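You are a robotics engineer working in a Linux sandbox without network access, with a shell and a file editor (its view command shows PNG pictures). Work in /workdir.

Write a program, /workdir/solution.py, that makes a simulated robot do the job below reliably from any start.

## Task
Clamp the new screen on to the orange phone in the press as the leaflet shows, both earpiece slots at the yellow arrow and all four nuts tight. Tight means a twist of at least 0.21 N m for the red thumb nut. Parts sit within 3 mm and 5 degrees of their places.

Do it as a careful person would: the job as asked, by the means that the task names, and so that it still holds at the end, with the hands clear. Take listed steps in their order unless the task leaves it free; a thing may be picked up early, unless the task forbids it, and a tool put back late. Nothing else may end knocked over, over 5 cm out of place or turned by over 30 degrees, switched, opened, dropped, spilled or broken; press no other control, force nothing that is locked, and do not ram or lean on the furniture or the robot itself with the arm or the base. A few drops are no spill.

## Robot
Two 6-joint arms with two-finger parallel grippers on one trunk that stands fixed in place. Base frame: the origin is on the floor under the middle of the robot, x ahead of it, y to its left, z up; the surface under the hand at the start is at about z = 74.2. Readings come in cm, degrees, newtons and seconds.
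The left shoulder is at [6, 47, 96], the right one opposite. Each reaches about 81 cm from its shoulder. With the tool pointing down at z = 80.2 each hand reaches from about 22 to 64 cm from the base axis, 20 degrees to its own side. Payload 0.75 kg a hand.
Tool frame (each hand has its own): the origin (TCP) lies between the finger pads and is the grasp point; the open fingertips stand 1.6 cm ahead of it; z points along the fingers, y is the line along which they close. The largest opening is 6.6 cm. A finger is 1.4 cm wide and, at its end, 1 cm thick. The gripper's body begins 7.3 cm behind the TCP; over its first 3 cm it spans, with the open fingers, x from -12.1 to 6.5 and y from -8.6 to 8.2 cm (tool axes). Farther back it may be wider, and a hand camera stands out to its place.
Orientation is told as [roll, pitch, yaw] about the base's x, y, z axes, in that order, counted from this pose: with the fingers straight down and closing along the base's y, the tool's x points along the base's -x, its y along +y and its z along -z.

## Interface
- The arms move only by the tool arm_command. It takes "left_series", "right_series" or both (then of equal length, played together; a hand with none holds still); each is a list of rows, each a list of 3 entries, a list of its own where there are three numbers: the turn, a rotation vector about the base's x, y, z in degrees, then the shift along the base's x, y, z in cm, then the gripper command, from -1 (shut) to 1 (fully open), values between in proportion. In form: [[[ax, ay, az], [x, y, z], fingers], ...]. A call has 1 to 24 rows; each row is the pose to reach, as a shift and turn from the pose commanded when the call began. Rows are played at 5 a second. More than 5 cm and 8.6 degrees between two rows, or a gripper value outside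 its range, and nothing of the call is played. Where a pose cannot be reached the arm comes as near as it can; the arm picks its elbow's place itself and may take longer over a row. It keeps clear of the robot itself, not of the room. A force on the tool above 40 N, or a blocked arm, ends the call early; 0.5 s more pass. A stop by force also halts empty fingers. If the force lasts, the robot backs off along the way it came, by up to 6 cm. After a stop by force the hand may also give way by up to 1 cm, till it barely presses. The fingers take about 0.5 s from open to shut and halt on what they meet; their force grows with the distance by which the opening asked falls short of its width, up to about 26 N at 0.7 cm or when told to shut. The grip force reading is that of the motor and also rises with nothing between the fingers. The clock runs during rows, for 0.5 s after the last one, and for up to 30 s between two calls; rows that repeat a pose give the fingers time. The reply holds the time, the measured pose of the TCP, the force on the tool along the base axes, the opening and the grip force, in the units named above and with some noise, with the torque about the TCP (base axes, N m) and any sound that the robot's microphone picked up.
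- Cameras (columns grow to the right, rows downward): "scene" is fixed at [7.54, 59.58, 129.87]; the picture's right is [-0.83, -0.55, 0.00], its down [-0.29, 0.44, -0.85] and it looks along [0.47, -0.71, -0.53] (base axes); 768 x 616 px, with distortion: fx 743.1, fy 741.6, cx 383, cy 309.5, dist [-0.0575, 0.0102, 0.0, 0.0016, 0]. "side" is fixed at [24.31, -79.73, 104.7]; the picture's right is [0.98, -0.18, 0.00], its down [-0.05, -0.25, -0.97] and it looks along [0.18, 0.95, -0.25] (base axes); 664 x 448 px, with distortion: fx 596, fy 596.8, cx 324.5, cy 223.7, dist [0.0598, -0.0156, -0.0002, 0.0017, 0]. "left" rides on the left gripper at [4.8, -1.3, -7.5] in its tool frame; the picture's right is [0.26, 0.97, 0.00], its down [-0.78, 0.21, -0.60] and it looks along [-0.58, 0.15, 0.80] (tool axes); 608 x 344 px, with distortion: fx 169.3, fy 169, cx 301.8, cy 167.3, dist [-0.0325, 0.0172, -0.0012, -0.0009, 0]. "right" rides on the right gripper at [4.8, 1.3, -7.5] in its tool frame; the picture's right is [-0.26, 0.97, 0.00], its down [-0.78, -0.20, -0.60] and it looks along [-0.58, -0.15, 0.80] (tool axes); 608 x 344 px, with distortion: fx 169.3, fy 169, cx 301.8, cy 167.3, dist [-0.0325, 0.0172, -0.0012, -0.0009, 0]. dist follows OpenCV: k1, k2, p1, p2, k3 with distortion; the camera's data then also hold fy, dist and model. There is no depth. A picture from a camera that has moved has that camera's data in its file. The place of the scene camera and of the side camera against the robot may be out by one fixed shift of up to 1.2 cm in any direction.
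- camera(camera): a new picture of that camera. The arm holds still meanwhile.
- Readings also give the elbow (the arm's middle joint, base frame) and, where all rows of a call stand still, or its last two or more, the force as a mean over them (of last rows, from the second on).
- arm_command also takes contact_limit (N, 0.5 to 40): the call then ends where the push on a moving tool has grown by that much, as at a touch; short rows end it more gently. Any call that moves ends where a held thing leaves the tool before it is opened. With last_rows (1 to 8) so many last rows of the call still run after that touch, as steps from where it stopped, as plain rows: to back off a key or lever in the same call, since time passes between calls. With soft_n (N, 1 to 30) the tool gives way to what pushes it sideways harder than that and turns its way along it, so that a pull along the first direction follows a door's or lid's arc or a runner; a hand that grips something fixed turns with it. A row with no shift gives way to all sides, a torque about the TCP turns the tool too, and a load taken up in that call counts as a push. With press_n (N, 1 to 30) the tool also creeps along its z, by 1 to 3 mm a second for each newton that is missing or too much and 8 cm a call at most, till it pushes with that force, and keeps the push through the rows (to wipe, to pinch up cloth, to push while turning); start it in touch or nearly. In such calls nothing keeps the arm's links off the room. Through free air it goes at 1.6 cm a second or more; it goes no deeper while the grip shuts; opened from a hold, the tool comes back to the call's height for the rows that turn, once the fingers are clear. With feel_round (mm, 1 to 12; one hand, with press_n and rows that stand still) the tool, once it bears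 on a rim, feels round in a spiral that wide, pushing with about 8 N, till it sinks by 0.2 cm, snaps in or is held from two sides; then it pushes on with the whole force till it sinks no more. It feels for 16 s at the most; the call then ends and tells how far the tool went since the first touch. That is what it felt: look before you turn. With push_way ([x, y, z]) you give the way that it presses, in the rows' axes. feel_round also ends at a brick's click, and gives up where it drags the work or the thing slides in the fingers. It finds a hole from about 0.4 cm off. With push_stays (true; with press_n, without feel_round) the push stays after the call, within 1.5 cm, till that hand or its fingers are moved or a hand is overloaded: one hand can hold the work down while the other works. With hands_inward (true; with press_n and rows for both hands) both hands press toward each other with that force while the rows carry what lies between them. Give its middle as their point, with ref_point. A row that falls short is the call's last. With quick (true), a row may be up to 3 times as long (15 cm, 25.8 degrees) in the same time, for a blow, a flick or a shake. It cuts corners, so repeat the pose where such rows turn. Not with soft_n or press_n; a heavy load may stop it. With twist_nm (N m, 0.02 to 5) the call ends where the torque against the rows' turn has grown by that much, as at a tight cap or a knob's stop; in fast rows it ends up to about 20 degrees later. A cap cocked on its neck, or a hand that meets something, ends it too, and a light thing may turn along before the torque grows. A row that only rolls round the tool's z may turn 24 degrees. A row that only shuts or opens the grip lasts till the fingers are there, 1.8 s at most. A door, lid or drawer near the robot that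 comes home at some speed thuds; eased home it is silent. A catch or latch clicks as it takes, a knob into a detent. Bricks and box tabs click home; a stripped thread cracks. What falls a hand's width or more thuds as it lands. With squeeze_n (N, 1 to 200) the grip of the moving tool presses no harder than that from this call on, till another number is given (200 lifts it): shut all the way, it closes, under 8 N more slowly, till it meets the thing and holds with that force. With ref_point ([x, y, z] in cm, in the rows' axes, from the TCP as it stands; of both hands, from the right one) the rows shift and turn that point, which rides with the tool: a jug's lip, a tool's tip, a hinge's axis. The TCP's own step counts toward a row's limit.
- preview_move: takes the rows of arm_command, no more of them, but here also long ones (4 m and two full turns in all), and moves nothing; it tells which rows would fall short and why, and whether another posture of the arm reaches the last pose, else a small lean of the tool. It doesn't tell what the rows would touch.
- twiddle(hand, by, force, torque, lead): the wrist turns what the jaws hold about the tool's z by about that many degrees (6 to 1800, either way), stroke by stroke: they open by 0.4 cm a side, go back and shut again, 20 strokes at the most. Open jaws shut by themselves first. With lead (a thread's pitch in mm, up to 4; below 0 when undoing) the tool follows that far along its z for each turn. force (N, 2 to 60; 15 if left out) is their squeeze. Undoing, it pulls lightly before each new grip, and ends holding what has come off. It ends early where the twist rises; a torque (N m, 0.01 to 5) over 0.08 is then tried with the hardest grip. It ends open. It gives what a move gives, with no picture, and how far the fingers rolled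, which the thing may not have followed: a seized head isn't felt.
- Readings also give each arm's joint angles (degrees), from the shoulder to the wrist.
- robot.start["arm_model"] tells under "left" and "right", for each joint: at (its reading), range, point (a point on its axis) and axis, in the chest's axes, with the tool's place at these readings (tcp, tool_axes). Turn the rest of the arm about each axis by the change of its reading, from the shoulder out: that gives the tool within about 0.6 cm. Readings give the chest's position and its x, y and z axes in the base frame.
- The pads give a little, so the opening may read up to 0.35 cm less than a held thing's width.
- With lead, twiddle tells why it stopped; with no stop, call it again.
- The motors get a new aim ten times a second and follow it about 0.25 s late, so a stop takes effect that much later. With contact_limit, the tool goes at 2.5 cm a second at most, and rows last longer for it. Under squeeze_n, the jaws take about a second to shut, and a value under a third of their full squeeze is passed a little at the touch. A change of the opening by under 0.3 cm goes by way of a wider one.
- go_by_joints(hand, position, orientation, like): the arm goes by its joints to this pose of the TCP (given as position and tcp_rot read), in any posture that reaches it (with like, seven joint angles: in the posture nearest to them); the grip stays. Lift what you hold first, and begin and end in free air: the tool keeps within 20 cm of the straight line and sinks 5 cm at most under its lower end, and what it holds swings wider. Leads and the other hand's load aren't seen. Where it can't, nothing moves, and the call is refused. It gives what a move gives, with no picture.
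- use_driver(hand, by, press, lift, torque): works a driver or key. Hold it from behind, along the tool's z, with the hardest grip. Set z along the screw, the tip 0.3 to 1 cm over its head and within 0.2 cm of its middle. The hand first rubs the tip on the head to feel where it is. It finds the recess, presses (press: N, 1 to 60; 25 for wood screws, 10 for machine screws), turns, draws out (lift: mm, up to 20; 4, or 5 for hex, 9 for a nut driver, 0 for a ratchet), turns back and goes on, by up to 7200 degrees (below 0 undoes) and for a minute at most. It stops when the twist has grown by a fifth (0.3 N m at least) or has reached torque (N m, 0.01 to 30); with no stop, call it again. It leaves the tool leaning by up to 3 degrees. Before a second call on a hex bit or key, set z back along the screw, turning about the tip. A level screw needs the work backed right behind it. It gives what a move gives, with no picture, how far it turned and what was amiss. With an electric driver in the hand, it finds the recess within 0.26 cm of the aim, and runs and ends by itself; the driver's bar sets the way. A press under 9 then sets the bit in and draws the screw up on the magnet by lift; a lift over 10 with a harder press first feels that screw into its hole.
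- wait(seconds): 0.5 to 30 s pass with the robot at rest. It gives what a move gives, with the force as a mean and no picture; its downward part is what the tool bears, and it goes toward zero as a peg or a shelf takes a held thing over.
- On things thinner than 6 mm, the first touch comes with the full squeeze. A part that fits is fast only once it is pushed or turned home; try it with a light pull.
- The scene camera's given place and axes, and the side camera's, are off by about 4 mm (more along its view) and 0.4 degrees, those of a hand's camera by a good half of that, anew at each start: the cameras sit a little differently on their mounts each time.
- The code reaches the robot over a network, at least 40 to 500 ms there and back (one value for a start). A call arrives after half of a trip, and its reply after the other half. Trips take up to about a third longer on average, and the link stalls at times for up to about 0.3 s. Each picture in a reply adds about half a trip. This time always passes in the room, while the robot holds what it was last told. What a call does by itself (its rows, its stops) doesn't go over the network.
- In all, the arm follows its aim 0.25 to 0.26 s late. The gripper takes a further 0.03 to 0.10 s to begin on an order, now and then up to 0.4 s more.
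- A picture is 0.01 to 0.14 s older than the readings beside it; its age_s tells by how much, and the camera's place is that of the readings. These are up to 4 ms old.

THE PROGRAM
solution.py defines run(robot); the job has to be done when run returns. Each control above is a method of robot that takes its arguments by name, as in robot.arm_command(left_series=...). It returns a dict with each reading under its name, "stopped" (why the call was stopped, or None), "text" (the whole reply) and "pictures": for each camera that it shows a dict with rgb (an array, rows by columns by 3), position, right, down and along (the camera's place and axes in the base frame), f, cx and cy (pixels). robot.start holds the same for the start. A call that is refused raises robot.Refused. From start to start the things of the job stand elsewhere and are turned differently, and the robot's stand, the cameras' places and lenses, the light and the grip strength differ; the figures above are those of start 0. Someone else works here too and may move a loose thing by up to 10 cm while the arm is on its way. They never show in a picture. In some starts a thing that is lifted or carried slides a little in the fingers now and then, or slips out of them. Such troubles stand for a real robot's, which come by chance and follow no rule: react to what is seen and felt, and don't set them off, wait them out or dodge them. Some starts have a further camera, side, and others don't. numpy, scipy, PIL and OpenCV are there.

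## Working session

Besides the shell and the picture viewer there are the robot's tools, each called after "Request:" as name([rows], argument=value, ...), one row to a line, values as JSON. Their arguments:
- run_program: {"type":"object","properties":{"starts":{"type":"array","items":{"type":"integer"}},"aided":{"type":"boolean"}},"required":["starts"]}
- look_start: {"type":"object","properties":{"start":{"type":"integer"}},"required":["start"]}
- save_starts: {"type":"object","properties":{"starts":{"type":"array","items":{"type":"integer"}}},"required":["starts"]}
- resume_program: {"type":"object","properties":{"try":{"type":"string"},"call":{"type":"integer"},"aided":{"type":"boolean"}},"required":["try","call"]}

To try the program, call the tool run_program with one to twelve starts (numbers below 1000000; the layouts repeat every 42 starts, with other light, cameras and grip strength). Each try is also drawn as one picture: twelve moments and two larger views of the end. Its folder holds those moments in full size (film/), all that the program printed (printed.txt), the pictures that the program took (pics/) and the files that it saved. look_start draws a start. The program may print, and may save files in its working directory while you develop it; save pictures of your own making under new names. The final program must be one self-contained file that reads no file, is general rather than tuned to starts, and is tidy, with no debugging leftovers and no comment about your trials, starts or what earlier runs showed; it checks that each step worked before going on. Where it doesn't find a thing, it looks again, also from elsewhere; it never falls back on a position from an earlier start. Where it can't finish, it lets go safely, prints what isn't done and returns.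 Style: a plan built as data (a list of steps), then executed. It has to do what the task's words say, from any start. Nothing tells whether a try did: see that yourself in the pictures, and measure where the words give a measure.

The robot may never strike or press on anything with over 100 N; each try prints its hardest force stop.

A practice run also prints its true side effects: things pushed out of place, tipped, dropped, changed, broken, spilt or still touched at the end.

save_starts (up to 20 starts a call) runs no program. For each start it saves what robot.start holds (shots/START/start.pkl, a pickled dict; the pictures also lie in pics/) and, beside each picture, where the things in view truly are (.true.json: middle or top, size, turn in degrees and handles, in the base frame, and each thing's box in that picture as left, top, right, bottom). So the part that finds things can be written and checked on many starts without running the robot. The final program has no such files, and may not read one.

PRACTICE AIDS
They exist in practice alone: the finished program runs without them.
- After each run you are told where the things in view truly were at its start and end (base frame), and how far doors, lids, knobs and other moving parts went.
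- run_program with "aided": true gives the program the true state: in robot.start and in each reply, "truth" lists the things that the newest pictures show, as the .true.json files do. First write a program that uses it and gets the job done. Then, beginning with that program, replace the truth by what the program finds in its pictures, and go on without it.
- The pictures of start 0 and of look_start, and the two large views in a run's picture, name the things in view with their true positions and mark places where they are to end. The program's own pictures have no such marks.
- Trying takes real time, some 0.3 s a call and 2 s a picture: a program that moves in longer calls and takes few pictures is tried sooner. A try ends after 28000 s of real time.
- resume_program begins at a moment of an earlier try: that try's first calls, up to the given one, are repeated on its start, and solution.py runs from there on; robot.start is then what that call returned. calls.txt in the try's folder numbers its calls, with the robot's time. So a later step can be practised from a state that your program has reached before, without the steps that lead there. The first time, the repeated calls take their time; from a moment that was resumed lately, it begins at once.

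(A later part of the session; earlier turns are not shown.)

```bash
cd /workdir; ls; wc -l src/*; cat build.py; cat hooks.py
```

```text
__pycache__
a.txt
b.txt
build.py
bundle.py
cal8.pkl
calls.py
dev.py
ed.py
hooks.py
job_old.py
kin0.py
lg
lib_t.py
load.py
m1.py
m2.py
m3.py
m4.py
m5.py
m6.py
m7.py
m8.py
m9.py
m9b.py
mont.py
o1.txt
o2.txt
pics
refine.py
runs
shots
solution.py
src
src_old1
src_old2
start0
t1.py
t2.py
t3.py
t4.py
t5.py
t6.py
t7.py
t8.py
t_edge.py
v
v.png
vis0.py
x1.py
x2.py
x3.py
x_fine.py
x_tight.py
  145 src/10_geo.py
  141 src/20_parts.py
  176 src/30_vision.py
  207 src/40_arm.py
   98 src/50_world.py
  136 src/60_eyes.py
  228 src/70_plan.py
  345 src/80_hands.py
  269 src/90_job.py
 1745 total
"""build.py            clean final file
build.py dev [RUN STEP] [stop=N] [x.py]   with logging; RUN STEP resumes at that step's checkpoint"""
import sys,glob,re
s=''.join(open(f).read().rstrip('\n')+'\n\n' for f in sorted(glob.glob('/workdir/src/*.py'))).rstrip('\n')+'\n'
a=sys.argv[1:]
if a:
    x=[f for f in a if f.endswith('.py')]; stop=next((int(f[5:]) for f in a if f.startswith('stop=')),None); r=[f for f in a[1:] if f[0].isdigit()]; R=None
    if r:
        d=glob.glob(f'/workdir/runs/{r[0]}*')[0]; r[0]=d.split('/')[-1]; call=int(re.search(f'CHECKPOINT {r[1]} call (\\d+)',open(d+'/log.txt').read()).group(1)); R=(r[0],int(r[1]),call); print('resume',d.split('/')[-1],call)
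    s+=f"\nimport sys\nsys.path.insert(0,'/workdir')\nRESUME={R!r};STOP={stop}\n"+open('/workdir/hooks.py').read()+''.join(open(f).read() for f in x)
else:
    s=re.sub(r'\n    def mark\(self, \*details\):\n        pass\n','',s); s=re.sub(r'(?m)^ *(self|job)\.mark\(.*\n','',s)
s=re.sub(r'\n{4,}','\n\n\n',s)
open('/workdir/solution.py','w').write(s); compile(s,'solution.py','exec')
"""Development only: logging and overlays wrapped round the program's classes."""
import pickle,time,traceback,sys
from dev import Rec
LOG=[];KEEP=[];PICS={}
def P(*a):
    LOG.append(' '.join(f'{x:.2f}' if isinstance(x,float) else str(np.round(x,2)).replace('  ',' ') if isinstance(x,np.ndarray) else str(x) for x in a))
def overlay_(view,items,scale=2):
    a=cv2.resize(view.rgb[...,::-1].astype(np.uint8),None,fx=scale,fy=scale,interpolation=cv2.INTER_CUBIC)
    for part,M,also in items:
        if not part.outlines: continue
        Q=carry(M,part.edges(carry(inv(M),view.pose[:3,3]))[0]); u=view.pixels(Q)
        for x,s in zip(u,view.sees(Q,also)):
            if s: cv2.circle(a,tuple(((x+.5)*scale*16-8).astype(int)),12,(0,255,0),-1,shift=4)
    return a
np.set_printoptions(suppress=True,linewidth=200)
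STATE={'n':0,'fit':None}
_fit=fit_edges
def fit_edges(*a,**k):
    f=_fit(*a,**k)
    if STATE['fit'] is None or f.worth()>STATE['fit'].worth(): STATE['fit']=f
    return f
_look=Eyes.look
def look(s,camera):
    v=_look(s,camera); STATE['n']+=1; PICS[STATE['n']]=STATE['rec'].log[-1][2]['pictures'][camera]; STATE['view']=v; v.n=STATE['n']; return v
Eyes.look=look
_track=Eyes.track
def track(s,view,name,*a,**k):
    STATE['fit']=None; before=s.world.place(name,view.camera); ok=_track(s,view,name,*a,**k); f=STATE['fit']
    P(f'   v{view.n}',view.camera,name,'ok' if ok else 'FAIL',f'{f.match:.2f} {f.count}/{f.total}',f'{np.linalg.norm(gap(before,s.world.place(name,view.camera))[:3]):.2f}')
    if ok and name in MARKS: LOG[-1]+=f' lead {s.lead[name]:.2f}'
    if ok: KEEP.append((view.n,view.camera,name,s.world.place(name,view.camera),getattr(s.arms.get(view.camera),'width',0),s.world.parents[name]))
    if not ok: cv2.imwrite(f'fail_{view.n:03d}_{name.replace(" ","")}.jpg',overlay_(view,[(PARTS[name],f.place,s.in_the_way(name))]))
    return ok
Eyes.track=track
def shot(job,tag):
    v=STATE['view']; v.pose=job.world.place(v.camera)
    cv2.imwrite(f'm_{v.n:03d}_{tag}.jpg',overlay_(v,[(PARTS[n],job.world.place(n),job.eyes.in_the_way(n)) for n in job.eyes.known]))
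def NOW(): return f'#{len(STATE["rec"].log)-1} t={STATE["rec"].last["time_s"]:.0f}'
def mark(s,tag,*a):
    w=s.world; o=STATE['rec'].last
    if tag=='step': checkpoint(s,str(STATE.setdefault('step',0))); STATE['step']+=1; LOG[-1]+=' STEP '+a[0]+f' t={o["time_s"]:.0f}'; return
    if tag=='route':
        c,leg,rel,name=a; g=leg and leg.grip
        P(NOW(),'route',name,w.place(name)[:3,3],f'yaw {yaw_of(w.place(name)):.0f} cost',float(c),'relay' if rel else '',*([leg.arm.hand,'lean',g.lean,'skew',turn_vector((g.take@inv(g.keep))[:3,:3]).round(0),'w',g.hold.width] if leg else [])); return
    if tag=='plan': P(NOW(),'stroke',a[0].arm.hand,'lean',a[0].grip.lean,'sweep',a[0].sweep); return
    if tag=='twist':
        arm,name,made,st=a; P(NOW(),'  twist',name,f'{made:.0f}','z',s.nut_height(name),'Mz',arm.torque[2],'w',arm.width,'F',np.array(o[arm.hand+'_contact_force']).round(0),'P',w.place('press')[:2,3],f'{yaw_of(w.place("press")):.1f}',(st or '')[:60]); return
    if tag=='tight':
        arm,name,angle,tw=a; P(NOW(),'  tight',name,f'{angle:.0f} z',s.nut_height(name),'w',arm.width,'G',o[arm.hand+'_grasp_force'],'P',w.place('press')[:2,3],f'{yaw_of(w.place("press")):.1f}',' '.join(f'{100*t:.0f}' for t in tw[-14:])); return
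    arm,name,goal=a
    P(NOW(),tag,name,'miss',gap(goal,arm.place()).round(2),'w',arm.width,'Fz',o[arm.hand+'_contact_force'][2],'tips',tip_heights(w.place(arm.tool,name),arm.width),*(['in press',gap(np.eye(4),w.place(name,'press'))] if tag in('hover','seated','left') else [f'z {w.place(name)[2,3]-TABLE:.2f} tilt {tilt_of(w.place(name)):.1f}'])); shot(s,tag)
Hands.mark=mark
_align=Hands.align
def align(s,arm,name,goal,*a,**k):
    n=STATE['n']; c=len(STATE['rec'].log); _align(s,arm,name,goal,*a,**k); n=STATE['n']-n; c=len(STATE['rec'].log)-c-n
    if n>1 or c>2: P('  align',gap(goal(),arm.place())[:3],'looks',n,'moves',c)
Hands.align=align
_settle=Arm.settle
SETTLES=[]
def settle(s,goal,*a,**k):
    q0=s.q.copy(); aim0=s.aim.copy(); q=s.solve(goal); r=_settle(s,goal,*a,**k); SETTLES.append((s.hand,q0,aim0,q,s.q.copy(),s.aim.copy(),gap(goal,s.place()),s.holds)); return r
Arm.settle=settle
_attempt=attempt
def attempt(robot,what,act,*args):
    try: act(*args)
    except (Trouble,robot.Refused) as t: P(NOW(),'TROUBLE',what,':',str(t)[:200]); print(str(t)[:60]); return False
    return True
def checkpoint(job,tag):
    rec=STATE['rec']
    d={'values':job.world.values,'parents':job.world.parents,'slots':job.world.slots,'cov':job.world.cov,'parked':[a.hand for a in job.parked],
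       'arms':{h:{k:v for k,v in a.__dict__.items() if k not in('robot','world','link','hold')} for h,a in job.arms.items()},'start':STATE['start0'],
       'seated':{n:s.place for n,s in job.seated.items()},'mat':job.mat and job.mat.corners,'known':job.eyes.known,'lead':job.eyes.lead}
    pickle.dump(d,open(f'ck_{tag}.pkl','wb'))
    P('CHECKPOINT',tag,'call',len(rec.log)-1+STATE.get('base',0))
def restore(rec,path):
    d=pickle.load(open(path,'rb')); rec.start=STATE['start0']=d['start']; job=Job(rec); w=job.world
    w.values,w.parents,w.slots,w.cov=d['values'],d['parents'],d['slots'],d['cov']; job.eyes.known,job.eyes.lead=d['known'],d['lead']; job.parked={job.arms[h] for h in d['parked']}
    job.seated={n:min(list(SEATS.values())+STUD_SEATS,key=lambda s:np.abs(s.place-p).sum()) for n,p in d['seated'].items()}; job.mat=None if d['mat'] is None else Solid(d['mat'])
    for h,a in job.arms.items():
        a.__dict__.update(d['arms'][h]); q=a.q.copy(); a.read(rec.r.start); a.aim=a.aim+(a.q-q)*(np.abs(a.q-q).max()>1.5); a.stopped=None
    if 'press' in w.slots: w.loosen('press',(.3,.3,0,0,0,2))
    return job
def devrun(robot,main):
    rec=STATE['rec']=Rec(robot); STATE['start0']=robot.start
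    try: main(rec)
    except Exception: LOG.append(traceback.format_exc()); print(LOG[-1][-300:])
    finally:
        if STATE.get('keep'): pickle.dump((KEEP,PICS),open('keep.pkl','wb'))
        pickle.dump(SETTLES,open('settles.pkl','wb'))
        open('log.txt','w').write('\n'.join(LOG)+'\n')
        pickle.dump([(n,k,{a:b for a,b in o.items() if a!='pictures'}) for n,k,o in rec.log],open('log.pkl','wb'))
def main(r):
    if RESUME:
        job=restore(r,f'/workdir/runs/{RESUME[0]}/ck_{RESUME[1]}.pkl'); STATE['step']=RESUME[1]; STATE['base']=RESUME[2]
    else: job=Job(r)
    carry_out(r,job,PLAN[RESUME[1] if RESUME else 0:STOP])
    checkpoint(job,'end')
import glob
def run(robot): devrun(robot,main)
```

```bash
cd /workdir; cat src/00* src/10_geo.py src/20_parts.py
```

```text
from dataclasses import dataclass, replace
from itertools import chain, product
from typing import Callable

import cv2
import numpy as np
from scipy.optimize import least_squares
from scipy.spatial import ConvexHull
from scipy.spatial.transform import Rotation

# Lengths are in cm, angles in degrees, forces in N.  A pose is a 4x4 matrix.

# ---------------------------------------------------------------- geometry

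UP = np.array([0.0, 0.0, 1.0])
DOWN_TOOL = np.diag([-1.0, 1.0, -1.0])


def turn(vector):
    return cv2.Rodrigues(np.radians(np.asarray(vector, float)))[0]


def turn_vector(matrix):
    return Rotation.from_matrix(matrix).as_rotvec(degrees=True)


def pose(rot=None, at=(0, 0, 0)):
    m = np.eye(4)
    if rot is not None:
        m[:3, :3] = rot
    m[:3, 3] = at
    return m


def flat(x, y, z, yaw):
    return pose(turn([0, 0, yaw]), (x, y, z))


def inv(m):
    return pose(m[:3, :3].T, -m[:3, :3].T @ m[:3, 3])


def carry(m, points):
    return np.asarray(points, float) @ m[:3, :3].T + m[:3, 3]


def nudged(m, step):
    """The pose shifted by step[:3] and turned about its own origin by step[3:] (outer axes)."""
    return pose(turn(step[3:]) @ m[:3, :3], m[:3, 3] + step[:3])


def gap(a, b):
    """The step that nudges pose a to pose b."""
    return np.r_[b[:3, 3] - a[:3, 3], turn_vector(b[:3, :3] @ a[:3, :3].T)]


def lever(point, pivot):
    """Maps a nudge about the pivot to the nudge of something that lies at the point."""
    m = np.eye(6)
    m[:3, 3:] = np.radians(np.cross(np.eye(3), point - pivot).T)
    return m


def raised(m, height):
    return pose(m[:3, :3], m[:3, 3] + height * UP)


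def spun(m, angle):
    return m @ flat(0, 0, 0, angle)


def yaw_of(m):
    return np.degrees(np.arctan2(m[1, 0], m[0, 0]))


def tilt_of(m):
    return np.degrees(np.arccos(min(1.0, abs(m[2, 2]))))


def wrap(angle, period=360.0):
    return (angle + period / 2) % period - period / 2


def unit(v):
    v = np.asarray(v, float)
    return v / np.maximum(np.linalg.norm(v, axis=-1, keepdims=True), 1e-9)


def squared_up(matrix):
    u, _, vt = np.linalg.svd(matrix)
    return u @ vt


def box(x0, x1, y0, y1, radius=0.0):
    """Counter-clockwise outline of a rectangle, with round corners if a radius is given."""
    corners = [(x1, y1, 0), (x0, y1, 90), (x0, y0, 180), (x1, y0, 270)]
    if not radius:
        return np.array([c[:2] for c in corners], float)
    points = []
    for x, y, start in corners:
        middle = np.radians(start + 45)
        centre = np.array([x, y]) - radius * np.sign([np.cos(middle), np.sin(middle)])
        angles = np.radians(start + np.array([0, 30, 60, 90]))
        points += list(centre + radius * np.c_[np.cos(angles), np.sin(angles)])
    return np.array(points)


def ring(x, y, radius, count=16):
    angles = np.arange(count) * 2 * np.pi / count
    return np.c_[x + radius * np.cos(angles), y + radius * np.sin(angles)]


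def prism(outline, bottom, top):
    return np.vstack([np.c_[outline, np.full(len(outline), z)] for z in (bottom, top)])


def skin(outline, bottom, top):
    """Points about a centimetre apart over the sides and the top of an upright prism."""
    rim = np.vstack([np.linspace(a, b, int(np.linalg.norm(b - a)) + 1, endpoint=False)
                     for a, b in zip(outline, np.roll(outline, -1, 0))])
    middle = rim.mean(0)
    layers = [(rim, z) for z in np.linspace(bottom, top, int(top - bottom) + 2)]
    layers += [(middle + share * (rim[::2] - middle), top) for share in (0.3, 0.65) if len(rim) > 12]
    return np.vstack([np.c_[points, np.full(len(points), z)] for points, z in layers])


class Solid:
    """A convex body."""

    def __init__(self, corners):
        self.corners = np.asarray(corners, float)
        self.planes = np.unique(ConvexHull(self.corners).equations.round(5), axis=0)

    def hides(self, eye, points):
        """Which points lie behind the body, seen from the eye (all in the body's frame)."""
        start = self.planes[:, :3] @ eye + self.planes[:, 3]
        rate = (points - eye) @ self.planes[:, :3].T
        at = -start / np.where(np.abs(rate) < 1e-9, 1e-9, rate)
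        enter = np.where(rate < 0, at, 0).max(1)
        leave = np.where(rate >= 0, at, 0.995).min(1)
        return enter < np.minimum(leave, 0.995)

    def clearance(self, points):
        return (points @ self.planes[:, :3].T + self.planes[:, 3]).max(1)

# ------------------------------------------------------------------- parts
# Each part has its origin in the middle of its underside and its x along its length,
# toward the earpiece slot (on the press: toward the arrow).

TABLE = 74.2
BRIGHT = np.array([1, 1, 1]) / 3
REDDER = np.array([1.0, 0, 0])
WARMER = np.array([0.6, 0, -0.6])
RUDDIER = np.array([0.7, -0.35, -0.35])
YELLOWER = np.array([0, 0.8, -0.8])


class Outline:
    """A closed line in a level plane, across which a mix of the colours falls outward.

    With a bottom it is the silhouette of an upright prism."""

    def __init__(self, corners, top, mix, bottom=None, spacing=0.3, weight=1.0):
        points, normals = [], []
        for a, b in zip(corners, np.roll(corners, -1, 0)):
            length = np.linalg.norm(b - a)
            along = (b - a) / length
            trim = 0.12 if length > 0.7 else 0.0
            count = max(1, round((length - 2 * trim) / spacing))
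            for s in trim + (np.arange(count) + 0.5) / count * (length - 2 * trim):
                points.append([*(a + s * along), top])
                normals.append([along[1], -along[0], 0])
        self.points, self.normals = np.array(points), np.array(normals)
        self.corners, self.mix, self.bottom, self.weight = corners, mix, bottom, weight

    def seen_from(self, eye):
        points, normals, ways = self.points, self.normals, np.cross(UP, self.normals)
        if self.bottom is not None:
            top = points[0, 2]
            facing = ((eye - points) * normals).sum(1) > 0
            upper, lower = facing != (eye[2] > top), facing != (eye[2] < self.bottom)
            points = np.vstack([points[upper], points[lower] + (self.bottom - top) * UP])
            normals = np.vstack([normals[upper] + UP, normals[lower] - UP])
            ways = np.vstack([ways[upper], ways[lower]])
            rungs = int((top - self.bottom) / 0.3) - 1
            if rungs > 2 and facing.any():
                rays = self.corners - eye[:2]
                ahead = rays.mean(0)
                angles = np.arctan2(rays @ [-ahead[1], ahead[0]], rays @ ahead)
                for k, sign in ((angles.argmax(), 1), (angles.argmin(), -1)):
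                    heights = np.linspace(self.bottom + 0.2, top - 0.2, rungs)
                    points = np.vstack([points, np.c_[np.tile(self.corners[k], (rungs, 1)), heights]])
                    normals = np.vstack([normals, np.tile(sign * unit([-rays[k, 1], rays[k, 0], 0]), (rungs, 1))])
                    ways = np.vstack([ways, np.tile(UP, (rungs, 1))])
        return points, normals, np.tile(self.mix, (len(points), 1)), np.full(len(points), self.weight), ways


class Post:
    """The two flanks of an upright cylinder."""

    def __init__(self, x, y, radius, bottom, top, mix, count=6):
        self.points = np.c_[np.tile([x, y], (count, 1)), np.linspace(bottom, top, count)]
        self.radius, self.mix = radius, mix

    def seen_from(self, eye):
        side = unit(np.cross(UP, eye - self.points))
        normals = np.vstack([side, -side])
        count = len(normals)
        return (np.tile(self.points, (2, 1)) + self.radius * normals, normals,
                np.tile(self.mix, (count, 1)), np.ones(count), np.tile(UP, (count, 1)))


class Strokes:
    """Straight stretches of a dark body's silhouette."""

    def __init__(self, stretches, inside):
        points, ways = [], []
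        for a, b in np.array(stretches, float):
            count = round(np.linalg.norm(b - a) / 0.25)
            points += [a + (b - a) * (k + 1) / (count + 1) for k in range(count)]
            ways += [unit(b - a)] * count
        self.points, self.ways, self.inside = np.array(points), np.array(ways), np.array(inside)

    def seen_from(self, eye):
        normals = unit(np.cross(self.ways, eye - self.points))
        normals *= np.sign(((self.points - self.inside) * normals).sum(1))[:, None]
        count = len(normals)
        return self.points, normals, np.tile(-BRIGHT, (count, 1)), np.ones(count), self.ways


class Part:
    """The edges that a part shows, and its bulk as upright prisms (outline, bottom, top)."""

    def __init__(self, outlines, bulk=(), period=360.0, opaque=None, screens=()):
        self.outlines = outlines
        self.period = period    # the least turn after which it looks the same; 0 if it is round
        self.screens = screens  # bodies that hide its own outlines
        self.solids = [Solid(prism(*block)) for block in bulk]
        self.opaque = self.solids if opaque is None else opaque
        self.cloud = np.vstack([np.zeros((1, 3))] + [skin(*block) for block in bulk])
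        self.radius = np.linalg.norm(self.cloud[:, :2], axis=1).max()

    def edges(self, eye):
        """Points, outward normals, colour mixes, weights and directions of the edges that the eye sees."""
        columns = [np.concatenate(c) for c in zip(*(o.seen_from(eye) for o in self.outlines))]
        seen = np.ones(len(columns[0]), bool)
        for solid in self.screens:
            seen &= ~solid.hides(eye, columns[0])
        return [c[seen] for c in columns]


DECK = 1.5
STUD_TOP = 4.7
STUDS = np.array([(5.05, 4.45), (-5.05, -4.45), (-5.05, 4.45), (5.05, -4.45)])
STUD_BULK = [(ring(x, y, 0.38, 8), DECK, STUD_TOP) for x, y in STUDS]
BRACKET_BULK = [(box(*sorted((sx * x0, sx * 6.75)), *sorted((sy * y0, sy * 3.45))), DECK, 2.25)
                for sx in (1, -1) for sy in (1, -1) for x0, y0 in ((5.15, 2.95), (6.25, 1.85))]
PRESS = Part([Outline(box(-8.6, 8.6, -5.98, 5.98), DECK, REDDER),
              Outline(np.array([(8.535, 0), (7.09, 1.66), (7.09, -1.66)]), DECK, WARMER, spacing=0.15),
              Outline(box(-6.07, 6.07, -2.735, 2.735), DECK + 0.14, -BRIGHT)]
             + [Post(x, y, 0.387, DECK + 0.3, DECK + 1.3, -BRIGHT) for x, y in STUDS],
             [(box(-8.6, 8.6, -6, 6), 0, DECK)] + STUD_BULK,
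             screens=[Solid(prism(*block)) for block in STUD_BULK + BRACKET_BULK])
PHONE = Part([Outline(box(-6.2, 6.2, -2.91, 2.91, 0.6), 0.8, WARMER, bottom=0.5),
              Outline(box(2.075, 4.677, 0.0, 1.975), 0.59, REDDER),
              Outline(box(-4.353, 1.315, -2.08, 2.08), 0.56, -BRIGHT),
              Outline(box(-4.63, 1.95, -1.517, -1.035), 0.53, WARMER)],
             [(box(-6.2, 6.2, -2.9, 2.9), 0, 0.8)])
SCREEN = Part([Outline(box(-6.2, 6.2, -2.9, 2.9, 0.6), 0.5, REDDER, bottom=0.31),
               Outline(box(-5.097, 5.097, -2.597, 2.597), 0.5, -BRIGHT)],
              [(box(-6.2, 6.2, -2.9, 2.9), 0, 0.5)], period=180.0)
HANDLE_BULK = (box(-2.5, 2.5, -0.85, 0.85), 1.2, 3.6)
HANDLE_EDGE = Outline(box(-2.56, 2.56, -0.871, 0.871, 0.27), 3.6, -BRIGHT, bottom=1.42, spacing=0.2)
HANDLE = Part([HANDLE_EDGE], [HANDLE_BULK], period=180.0)  # all of the clear plate that shows well over the press
PLATE = Part([Outline(box(-7, 7, -5.6, 5.6, 0.5), z, REDDER, spacing=0.45) for z in (0.4, 1.2)] + [HANDLE_EDGE],
             [(box(-7, 7, -5.6, 5.6), 0, 1.2), HANDLE_BULK], period=180.0,
             opaque=HANDLE.solids, screens=[Solid(prism(box(-2.3, 2.3, -0.7, 0.7), 1.6, 3.4))])
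NUT = Part([Outline(ring(0, 0, 1.385, 32), 1.7, RUDDIER, bottom=0.48),
            Outline(ring(0, 0, 0.8, 20), 0.48, YELLOWER, bottom=0.0, weight=0.7)]
           + [Outline(ring(0, 0, 0.422, 12), z, -REDDER, weight=0.7) for z in (0.0, 1.7)],
           [(ring(0, 0, 1.4, 12), 0, 1.7)], period=0.0,
           screens=[Solid(prism(ring(0, 0, 1.34), 0.49, 1.69)), Solid(prism(ring(0, 0, 0.77), 0.01, 0.5))])
UPSIDE_DOWN = pose(turn([180, 0, 0]), (0, 0, 1.7))  # a nut that has tumbled, in a level frame under it
ON_SIDE = pose(turn([90, 0, 0]), (0, 1.1, 1.35))
NUT_ON_SIDE = Part([], [(box(-1.4, 1.4, -0.6, 1.1), 0, 2.8)])
REST = Part([], [(box(-5, 5, -2.8, 2.8), 0, 1.2)])cat: 'src/00*': No such file or directory
```

```bash
cd /workdir; cat src/30_vision.py src/40_arm.py
```

```text
# ------------------------------------------------------------------ vision

MOUNT = {hand: pose(squared_up(np.array([[-0.2555 * s, -0.7755, -0.5775],
                                         [0.967, -0.205 * s, -0.153 * s],
                                         [0.0, -0.5975, 0.802]])), at)
         for hand, s, at in (('right', 1, (4.77, 1.26, -7.49)), ('left', -1, (4.76, -1.29, -7.59)))}
FINGER_TIP = Solid([(x, y, 1.8) for x in (0.9, -0.5) for y in (-0.12, 0.45)]
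                   + [(x, y, -3) for x in (2.25, -1.7) for y in (-0.12, 1.9)])
FINGER_ROOT = Solid([(x, y, z) for y in (-0.12, 2.5)
                     for x, z in ((2.25, -3), (-1.7, -3), (2.95, -4.2), (2.95, -5.2), (2.2, -6.5), (-1.9, -6.5))])
CARRIAGE = Solid(prism(box(-1.9, 2.3, -0.12, 6.0), -7.6, -6.4))


def finger_solids(opening):
    """The fingers' bodies with their places in the tool's frame."""
    places = [pose(np.diag([1.0, s, 1.0]), (0, s * opening / 2, 0)) for s in (1, -1)]
    return [(solid, place) for place in places for solid in (FINGER_TIP, FINGER_ROOT, CARRIAGE)]


def finger_edges(opening):
    """The silhouettes of the fingers' ends, as a part in the tool's frame."""
    line = np.array([(-0.94, 0.195, -1), (-0.055, -0.03, 1.6), (0.893, -0.01, 1.6), (0.862, 0.25, 1.6),
                     (1.4, 1.317, -1), (0.8, 0.25, 0.3)]) + (0, opening / 2, 0) + (-0.035, 0, -0.04)
    return Part([Strokes([c[0:2], c[1:3], c[3:5]], c[5]) for c in (line, line * (1, -1, 1))])


class View:
    """A picture, the best guess of its camera's pose, and the bodies that block its sight."""

    def __init__(self, picture, camera=None):
        self.camera = camera
        self.rgb = picture['rgb'].astype(np.float32)
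        self.focal = np.array([picture['f'], picture.get('fy', picture['f'])])
        self.centre = np.array([picture['cx'], picture['cy']])
        self.dist = picture.get('dist', np.zeros(5))
        axes = squared_up(np.c_[picture['right'], picture['down'], picture['along']])
        self.told = pose(axes, picture['position'])
        self.pose = self.told
        self.blocks = []  # (solid, its pose in the camera's frame)

    def pixels(self, points):
        local = carry(inv(self.pose), points)
        depth = np.maximum(local[..., 2], 0.05)
        x, y = np.clip(local[..., 0] / depth, -3, 3), np.clip(local[..., 1] / depth, -3, 3)
        k1, k2, p1, p2, k3 = self.dist
        r = x * x + y * y
        scale = 1 + r * (k1 + r * (k2 + r * k3))
        bent = np.stack([x * scale + 2 * p1 * x * y + p2 * (r + 2 * x * x),
                         y * scale + p1 * (r + 2 * y * y) + 2 * p2 * x * y], -1)
        return bent * self.focal + self.centre

    def sees(self, points, also=()):
        """Which points are in the picture and hidden by nothing; also: more (solid, world pose)."""
        at = self.pixels(points)
        local = carry(inv(self.pose), points)
        seen = (local[:, 2] > 1) & (at > 3).all(1) & (at < np.array(self.rgb.shape[1::-1]) - 4).all(1)
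        for solid, place in self.blocks:
            back = inv(place)
            seen[seen] = ~solid.hides(back[:3, 3], carry(back, local[seen]))
        for solid, place in also:
            back = inv(place)
            seen[seen] = ~solid.hides(carry(back, self.pose[:3, 3]), carry(back, points[seen]))
        return seen

    def colours(self, at, smooth=cv2.INTER_LINEAR):
        at = at.astype(np.float32)
        return cv2.remap(self.rgb, at[..., 0], at[..., 1], smooth, borderMode=cv2.BORDER_REPLICATE)


def scan(view, part, centre, reach, lie, yaws, cell=0.25, keep=3):
    """The likeliest poses of a part within reach of a point: it lies as given, turned by one of the yaws."""
    span = int(np.ceil(reach / cell))
    margin = int(np.ceil(np.linalg.norm(carry(lie, part.cloud)[:, :2], axis=1).max() / cell)) + 3
    steps = np.arange(-span - margin, span + margin + 1) * cell
    grid = np.stack([*np.meshgrid(steps, steps), np.zeros((len(steps),) * 2)], -1) + centre
    slopes, maps = {}, {}

    def edge_map(level, mix, sector):
        if level not in slopes:
            points = grid + level * 0.2 * UP
            image = cv2.GaussianBlur(view.colours(view.pixels(points)), (0, 0), 0.6)
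            coarse = points[::2, ::2]
            seen = view.sees(coarse.reshape(-1, 3)).reshape(coarse.shape[:2]).astype(np.uint8)
            seen = cv2.erode(cv2.resize(seen, image.shape[:2], interpolation=cv2.INTER_NEAREST), np.ones((3, 3)))
            slopes[level] = (*np.gradient(image, axis=(1, 0)), seen > 0)
        if (level, mix, sector) not in maps:
            across, along, seen = slopes[level]
            gx, gy = across @ np.float32(mix), along @ np.float32(mix)
            c, s = np.cos(sector * np.pi / 12), np.sin(sector * np.pi / 12)
            fall = -(gx * c + gy * s) - np.abs(gy * c - gx * s)
            score = cv2.dilate(np.clip(fall / 9, 0, 1).astype(np.float32), np.ones((2, 2)))
            score = np.where(seen, cv2.blur(score, (2, 2), anchor=(0, 0)), np.float32(0.3))
            maps[level, mix, sector] = score
        return maps[level, mix, sector]

    size = 2 * span + 1
    scores = np.zeros((len(yaws), size, size), np.float32)
    for total, yaw in zip(scores, yaws):
        place, eye = flat(0, 0, 0, yaw) @ lie, view.pose[:3, 3] - centre
        points, normals, mixes, weights, ways = part.edges(carry(inv(place), eye))
        every = 2 if len(points) > 150 else 1
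        points = carry(place, points[::every])
        across = np.cross(ways[::every] @ place[:3, :3].T, points - eye)
        across *= np.sign((across @ place[:3, :3] * normals[::every]).sum(1))[:, None]
        sectors = np.round(np.arctan2(across[:, 1], across[:, 0]) * 12 / np.pi).astype(int) % 24
        cells = np.round(points[:, :2] / cell).astype(int) + margin
        weights = weights[::every] / weights[::every].sum()
        for (i, j), z, mix, sector, weight in zip(cells, points[:, 2], mixes[::every], sectors, weights):
            total += np.float32(weight) * edge_map(round(z / 0.2), tuple(mix), sector)[j:j + size, i:i + size]
    found = []
    for _ in range(keep):
        k, j, i = np.unravel_index(scores.argmax(), scores.shape)
        found.append(flat(centre[0] + (i - span) * cell, centre[1] + (j - span) * cell, centre[2], yaws[k]) @ lie)
        alike = np.abs(wrap(np.asarray(yaws) - yaws[k], part.period or 360)) < 25
        scores[alike, max(0, j - 4):j + 5, max(0, i - 4):i + 5] = 0
    return found


class Fit:
    """A part's pose in a view, how well its edges bear it out, and what they tell (information)."""

    def __init__(self, place, match, count, total, information):
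        self.place, self.information = place, information
        self.match = match                     # the share of the edges in view that were found
        self.count, self.total = count, total  # edges found, and all that the part has

    def worth(self):
        return self.match * self.count


def edge_offsets(view, at, along, across, mixes, reach):
    """How far across its line each edge is found (pixels), and how strong it is there."""
    steps = np.arange(-reach - 1.5, reach + 1.6, 0.5)
    line = at[:, None] + across[:, None] * steps[:, None]
    profile = sum((view.colours(line + shift * along[:, None], cv2.INTER_CUBIC) * mixes[:, None]).sum(2)
                  for shift in (-1, 0, 1)) / 3
    fall, steps = profile[:, :-4] - profile[:, 4:], steps[2:-2]
    rows = np.arange(len(at))
    peak = (fall[:, 1:-1] >= fall[:, :-2]) & (fall[:, 1:-1] >= fall[:, 2:])
    merit = np.minimum(fall, 25 + 0.15 * fall) * np.exp(-0.5 * (steps / (1.2 * reach)) ** 2)
    best = np.argmax(np.where(peak, merit[:, 1:-1], -1e3), 1) + 1
    before, top, after = fall[rows, best - 1], fall[rows, best], fall[rows, best + 1]
    fine = np.clip(0.5 * (before - after) / np.minimum(before - 2 * top + after, -1e-6), -1, 1)
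    return steps[best] + 0.5 * fine, np.where(peak[rows, best - 1], top, 0)


def fit_edges(view, part, start, expected, spread, reaches=(6, 4, 2.5, 2, 1.5), also=()):
    """Fit a part's pose to the edges, under a prior of the given mean and covariance."""
    place, firmness = start, np.linalg.inv(spread)
    for reach in reaches:
        edges = part.edges(carry(inv(place), view.pose[:3, 3]))
        seen = view.sees(carry(place, edges[0]), also)
        if seen.sum() < 8:
            return Fit(place, 0.0, 0, len(seen), np.zeros((6, 6)))
        points, normals, mixes, weights, ways = (column[seen] for column in edges)
        at = view.pixels(carry(place, points))
        along = unit(view.pixels(carry(place, points + 0.02 * ways)) - at)
        across = np.c_[along[:, 1], -along[:, 0]]
        across *= np.sign(((view.pixels(carry(place, points + 0.02 * normals)) - at) * across).sum(1))[:, None]
        offsets, strength = edge_offsets(view, at, along, across, mixes, reach)
        goal = at + across * offsets[:, None]
        trust = weights * np.clip((strength - 4) / 12, 0, 1)

        def misses(m):
            return ((view.pixels(carry(m, points)) - goal) * across).sum(1)

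        base = misses(place)
        slope = np.stack([(misses(nudged(place, 0.01 * e)) - base) / 0.01 for e in np.eye(6)], 1)
        off, step = gap(expected, place), np.zeros(6)
        for scale in np.geomspace(reach, max(0.35, reach / 5), 6):
            weight = trust / (1 + ((base + slope @ step) / scale) ** 2) ** 2 / max(0.7, scale) ** 2
            information = slope.T @ (slope * weight[:, None])
            step = -np.linalg.solve(information + firmness, slope.T @ (weight * base) + firmness @ off)
        place = nudged(place, step)
    good = (np.abs(misses(place)) < 0.8) & (strength > 6)
    return Fit(place, weights[good].sum() / weights.sum(), int(good.sum()), len(seen), information)
# -------------------------------------------------------------------- arms

SLACK = np.array([0.2, 0.88, 0.28, 0.25, 0.28, 0.3])  # half the dead band of each joint
SAG = np.array([0.0, -1.3, -0.35, 0.0, 0.0, 0.0])     # command less reading in the middle of it
STRAIGHTEST = 25.0                                    # with the elbow read below this, the arm is unruly
FOLD = np.array([0, -0.5, 1, 0, -0.5, 0])             # bends the elbow and draws the hand straight in


class Linkage:
    """Kinematics of one arm: waist, shoulder, elbow and a three-joint wrist."""

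    def __init__(self, model, chest):
        live = [i for i, (low, high) in enumerate(model['range']) if high > low]
        self.live = live
        self.limits = np.array(model['range'])[live]
        self.points = np.array(model['point'])[live] + chest
        self.axes = unit(np.array(model['axis'])[live])
        self.home = pose(squared_up(np.array(model['tool_axes']).T), model['tcp'] + chest)
        frames = self.frames(-np.array(model['at'])[live])
        self.points = np.array([carry(f, p) for f, p in zip(frames, self.points)])
        self.axes = np.array([f[:3, :3] @ a for f, a in zip(frames, self.axes)])
        self.home = frames[-1] @ self.home
        self.shoulder, elbow, wrist = self.points[[1, 2, 4]]
        self.ahead = unit(np.cross(self.axes[1], UP))
        self.upper, self.fore = np.linalg.norm(elbow - self.shoulder), np.linalg.norm(wrist - elbow)
        self.rest = [np.arctan2(v[2], v @ self.ahead) for v in (elbow - self.shoulder, wrist - elbow)]
        self.length = np.linalg.norm(self.home[:3, 3] - wrist)
        self.roll = np.eye(6)[5] * np.sign(self.axes[5] @ self.home[:3, 2])  # a turn about the tool's z

    def frames(self, q):
        m, frames = np.eye(4), []
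        for axis, point, angle in zip(self.axes, self.points, q):
            rot = turn(axis * angle)
            m = m @ pose(rot, point - rot @ point)
            frames.append(m)
        return frames

    def forward(self, q):
        return self.frames(q)[-1] @ self.home

    def jacobian(self, q):
        """Nudge of the tool (cm, degrees) for each degree of each joint."""
        frames = self.frames(q)
        tip = carry(frames[-1], self.home[:3, 3])
        axes = np.array([f[:3, :3] @ a for f, a in zip(frames, self.axes)])
        points = np.array([carry(f, p) for f, p in zip(frames, self.points)])
        return np.vstack([np.radians(np.cross(axes, tip - points)).T, axes.T])

    def inverse(self, tools):
        """Joint angles (elbow up) for a stack of tool poses, and the reach to spare (cm)."""
        wrist = tools[:, :3, 3] - self.length * tools[:, :3, 2] - self.shoulder
        out, height = np.hypot(wrist[:, 0], wrist[:, 1]), wrist[:, 2]
        heading = np.arctan2(wrist[:, 1], wrist[:, 0])
        span = np.clip(np.hypot(out, height), 10, self.upper + self.fore - 1e-3)
        slant = np.arctan2(height, out)
        upper = slant + np.arccos((span ** 2 + self.upper ** 2 - self.fore ** 2) / (2 * span * self.upper))
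        fore = slant - np.arccos((span ** 2 + self.fore ** 2 - self.upper ** 2) / (2 * span * self.fore))
        waist = heading - np.arctan2(self.ahead[1], self.ahead[0])
        pitch = self.rest[1] - fore
        arm = Rotation.from_rotvec(waist[:, None] * UP) * Rotation.from_rotvec(pitch[:, None] * self.axes[1])
        frame = squared_up(np.c_[self.axes[3], self.axes[4], np.cross(self.axes[3], self.axes[4])])
        m = frame.T @ arm.inv().as_matrix() @ tools[:, :3, :3] @ self.home[:3, :3].T @ frame
        q = np.degrees(np.c_[waist * self.axes[0, 2], self.rest[0] - upper, pitch - self.rest[0] + upper,
                             np.arctan2(m[:, 1, 0], -m[:, 2, 0]), np.arccos(np.clip(m[:, 0, 0], -1, 1)),
                             np.arctan2(m[:, 0, 1], m[:, 0, 2]) * np.sign(self.axes[5] @ self.axes[3])])
        return q, self.reach(height) - out

    def reach(self, height):
        """How far out the wrist can be held at this height above the shoulder."""
        lowest = self.rest[0] - np.radians(self.limits[1, 1])
        drop = np.minimum(self.upper * np.sin(lowest) - height, self.fore)
        at_stop = self.upper * np.cos(lowest) + np.sqrt(self.fore ** 2 - np.maximum(drop, 0) ** 2)
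        return np.minimum(at_stop, np.sqrt(np.maximum((self.upper + self.fore - 0.35) ** 2 - height ** 2, 0)))

    def joints(self, tool):
        """Joint angles for one tool pose, made exact for the model's slightly skew axes."""
        q = self.inverse(tool[None])[0][0]
        for _ in range(2):
            slope = self.jacobian(q)
            q = q + np.clip(np.linalg.solve(slope.T @ slope + 1e-4 * np.eye(6),
                                            slope.T @ gap(self.forward(q), tool)), -2, 2)
        return q


HAND_BODY = [Solid(prism(box(*x, *y), *z)) for x, y, z in (
    ((2.5, 6.5), (-3.5, 3.5), (-11, -7.3)), ((-3, 3), (-8.6, 8.6), (-10.3, -7.3)),
    ((-12.3, -3), (-3, 3), (-14, -8.8)), ((-4, 4), (-4.5, 4.5), (-22, -10)))]
HAND_CORNERS = np.vstack([solid.corners for solid in HAND_BODY])
FINGER_BODY = Solid([(x, y, 1.6) for x in (0.7, -0.7) for y in (0, 1.0)]
                    + [(x, y, -3) for x in (2.25, -1.7) for y in (0, 1.9)])
WIDEST = 6.6
SHUT = 0.0


class Arm:
    """Moves one arm through joint readings, making up for the sag and the dead bands of its joints."""

    def __init__(self, robot, hand, world):
        self.robot, self.hand, self.world = robot, hand, world
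        self.link = Linkage(robot.start['arm_model'][hand], np.array(robot.start['chest position']))
        self.joints, self.tool, self.camera = hand + ' joints', hand + ' tool', hand
        self.opening, self.squeeze = WIDEST, None
        self.holds, self.hold = None, None  # the thing in hand, and how it was taken
        self.read(robot.start)
        self.aim = self.q + SAG
        self.last_look = self.link.forward(self.q)
        world.arms[self.joints] = self
        world.put(self.joints, None, np.zeros(6), JOINT_ERRORS)
        world.put(self.tool, self.joints, np.eye(4), WOBBLE)
        world.put(self.camera, self.tool, MOUNT[hand], MOUNT_ERRORS)

    def read(self, reply):
        turned = Rotation.from_euler('xyz', reply[self.hand + '_tcp_rot'], degrees=True).as_matrix()
        self.q = self.link.joints(pose(turned @ DOWN_TOOL, reply[self.hand + '_position']))
        self.width = reply[self.hand + '_width']
        self.torque = np.array(reply[self.hand + '_moment'])
        self.stopped = reply.get('stopped')

    def place(self, q=None):
        """The true pose of the tool at these joint readings."""
        values = self.world.values
        return self.link.forward((self.q if q is None else q) + values[self.joints]) @ values[self.tool]

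    def solve(self, tool):
        """The joint readings at which the tool truly has this pose."""
        values = self.world.values
        q = self.link.joints(tool @ inv(values[self.tool])) - values[self.joints]
        return q + FOLD * max(0.0, STRAIGHTEST - q[2])

    def strain(self, tools):
        """How near each pose is to the arm's limits; infinite beyond them."""
        q, spare = self.link.inverse(np.asarray(tools))
        q = q - self.world.values[self.joints]
        limits = self.link.limits
        margins = np.c_[(limits[1, 1] - 1.2 - q[:, 1]) / 2.5, (q[:, 2] - STRAIGHTEST - 2) / 7,
                        (q[:, 4] - 12) / 8, (limits[4, 1] - 5 - q[:, 4]) / 5,
                        (110 - np.abs(q[:, 3])) / 15, (limits[5, 1] - 5 - np.abs(q[:, 5])) / 4]
        strain = np.exp(-np.maximum(margins, 0)) @ (1, 3, 1, 1, 1, 1)
        return np.where((margins > 0).all(1) & (spare > -0.5), strain, np.inf)

    def play(self, aims, hold=1, **options):
        """Command these joint aims, a row each, with further rows where a step is too long."""
        steps, last = [], self.aim
        for aim in aims:
            step = gap(self.link.forward(last), self.link.forward(aim))
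            widest_turn = 8 if (aim - last)[:5].any() else 22
            turning = max(np.linalg.norm(step[3:]), abs(aim[5] - last[5]) * (abs(aim[5] - last[5]) > 90))
            count = int(max(np.linalg.norm(step[:3]) / 4.5, turning / widest_turn)) + 1
            steps += list(np.linspace(last, aim, count + 1)[1:])
            last = aim
        steps += [last] * hold
        if self.squeeze:
            options['squeeze_n'] = self.squeeze
        for part in np.array_split(steps, -(-len(steps) // 24)):
            start = self.link.forward(self.aim)
            rows = [gap(start, self.link.forward(aim)).round(4).tolist() for aim in part]
            rows = [[row[3:], row[:3], 2 * self.opening / WIDEST - 1] for row in rows]
            self.read(self.robot.arm_command(**{self.hand + '_series': rows}, **options))
            self.aim = self.q.copy() if self.stopped else part[-1]
            if self.stopped:
                break

    def follow(self, path, free=True, **options):
        """Pass through these joint readings.  In free air the aim is then squared with the readings."""
        slack = np.clip(self.aim - SAG - self.q, -SLACK, SLACK)
        aims, mark, run = [], self.q, np.zeros(6)
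        for q in path:
            step = np.where(np.abs(q - mark) > 0.1, q - mark, 0)
            slack = np.where(step != 0, np.sign(step) * SLACK, slack)
            mark, run = mark + step, np.where(step * run < 0, 0, run) + step
            aims.append(q + SAG + slack)
        self.play(aims, **options)
        if free and not self.stopped:
            reckoned = np.clip(self.aim - SAG - self.q, -SLACK, SLACK)
            self.aim = self.q + SAG + np.where(np.abs(run) > 0.7, slack, reckoned)

    def line(self, goal, pace=1.0, **options):
        """Move the tool straight to a pose, by so many cm a row."""
        start = self.place()
        step = gap(start, goal)
        count = int(max(np.linalg.norm(step[:3]), np.linalg.norm(step[3:]) / 3) / pace) + 1
        self.follow([self.solve(nudged(start, step * (k + 1) / count)) for k in range(count)], **options)

    def settle(self, goal):
        """Reach a near pose exactly: every joint takes a short run-up, as in coming down to it."""
        q = self.solve(goal)
        down = self.solve(raised(goal, -0.5)) - q
        way = np.where(np.abs(down) > 0.05, np.sign(down), 1.0)
        back, end = q + SAG - way * (0.6 + SLACK), q + SAG + way * SLACK
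        self.play([back, back] + list(np.linspace(back, end, 4)), hold=2)
        if not self.stopped:
            self.aim = self.q + SAG + way * SLACK

    def jiggle(self):
        """Rock the wrist a little, so that a thing that is pressed on the rim of its place drops in."""
        self.play([self.aim + np.sin(a / 4) * np.r_[0, 0, 0, np.sin(a), np.cos(a), 0.7 * np.sin(1.5 * a)]
                   for a in np.linspace(0, 4 * np.pi, 21)[1:]])

    def grip(self, opening, squeeze=None):
        """Set the fingers' opening; shut, they hold with the given squeeze."""
        self.opening, self.squeeze = opening, squeeze or self.squeeze
        self.play([self.q + SAG if self.stopped else self.aim], hold=3 if opening == SHUT else 0)

    def roll(self, angle, pace, **options):
        """Turn the tool about its z with the last joint alone, by so many degrees a row."""
        count = int(abs(angle) / pace) + 1
        self.play([self.aim + angle * (k + 1) / count * self.link.roll for k in range(count)], **options)
```

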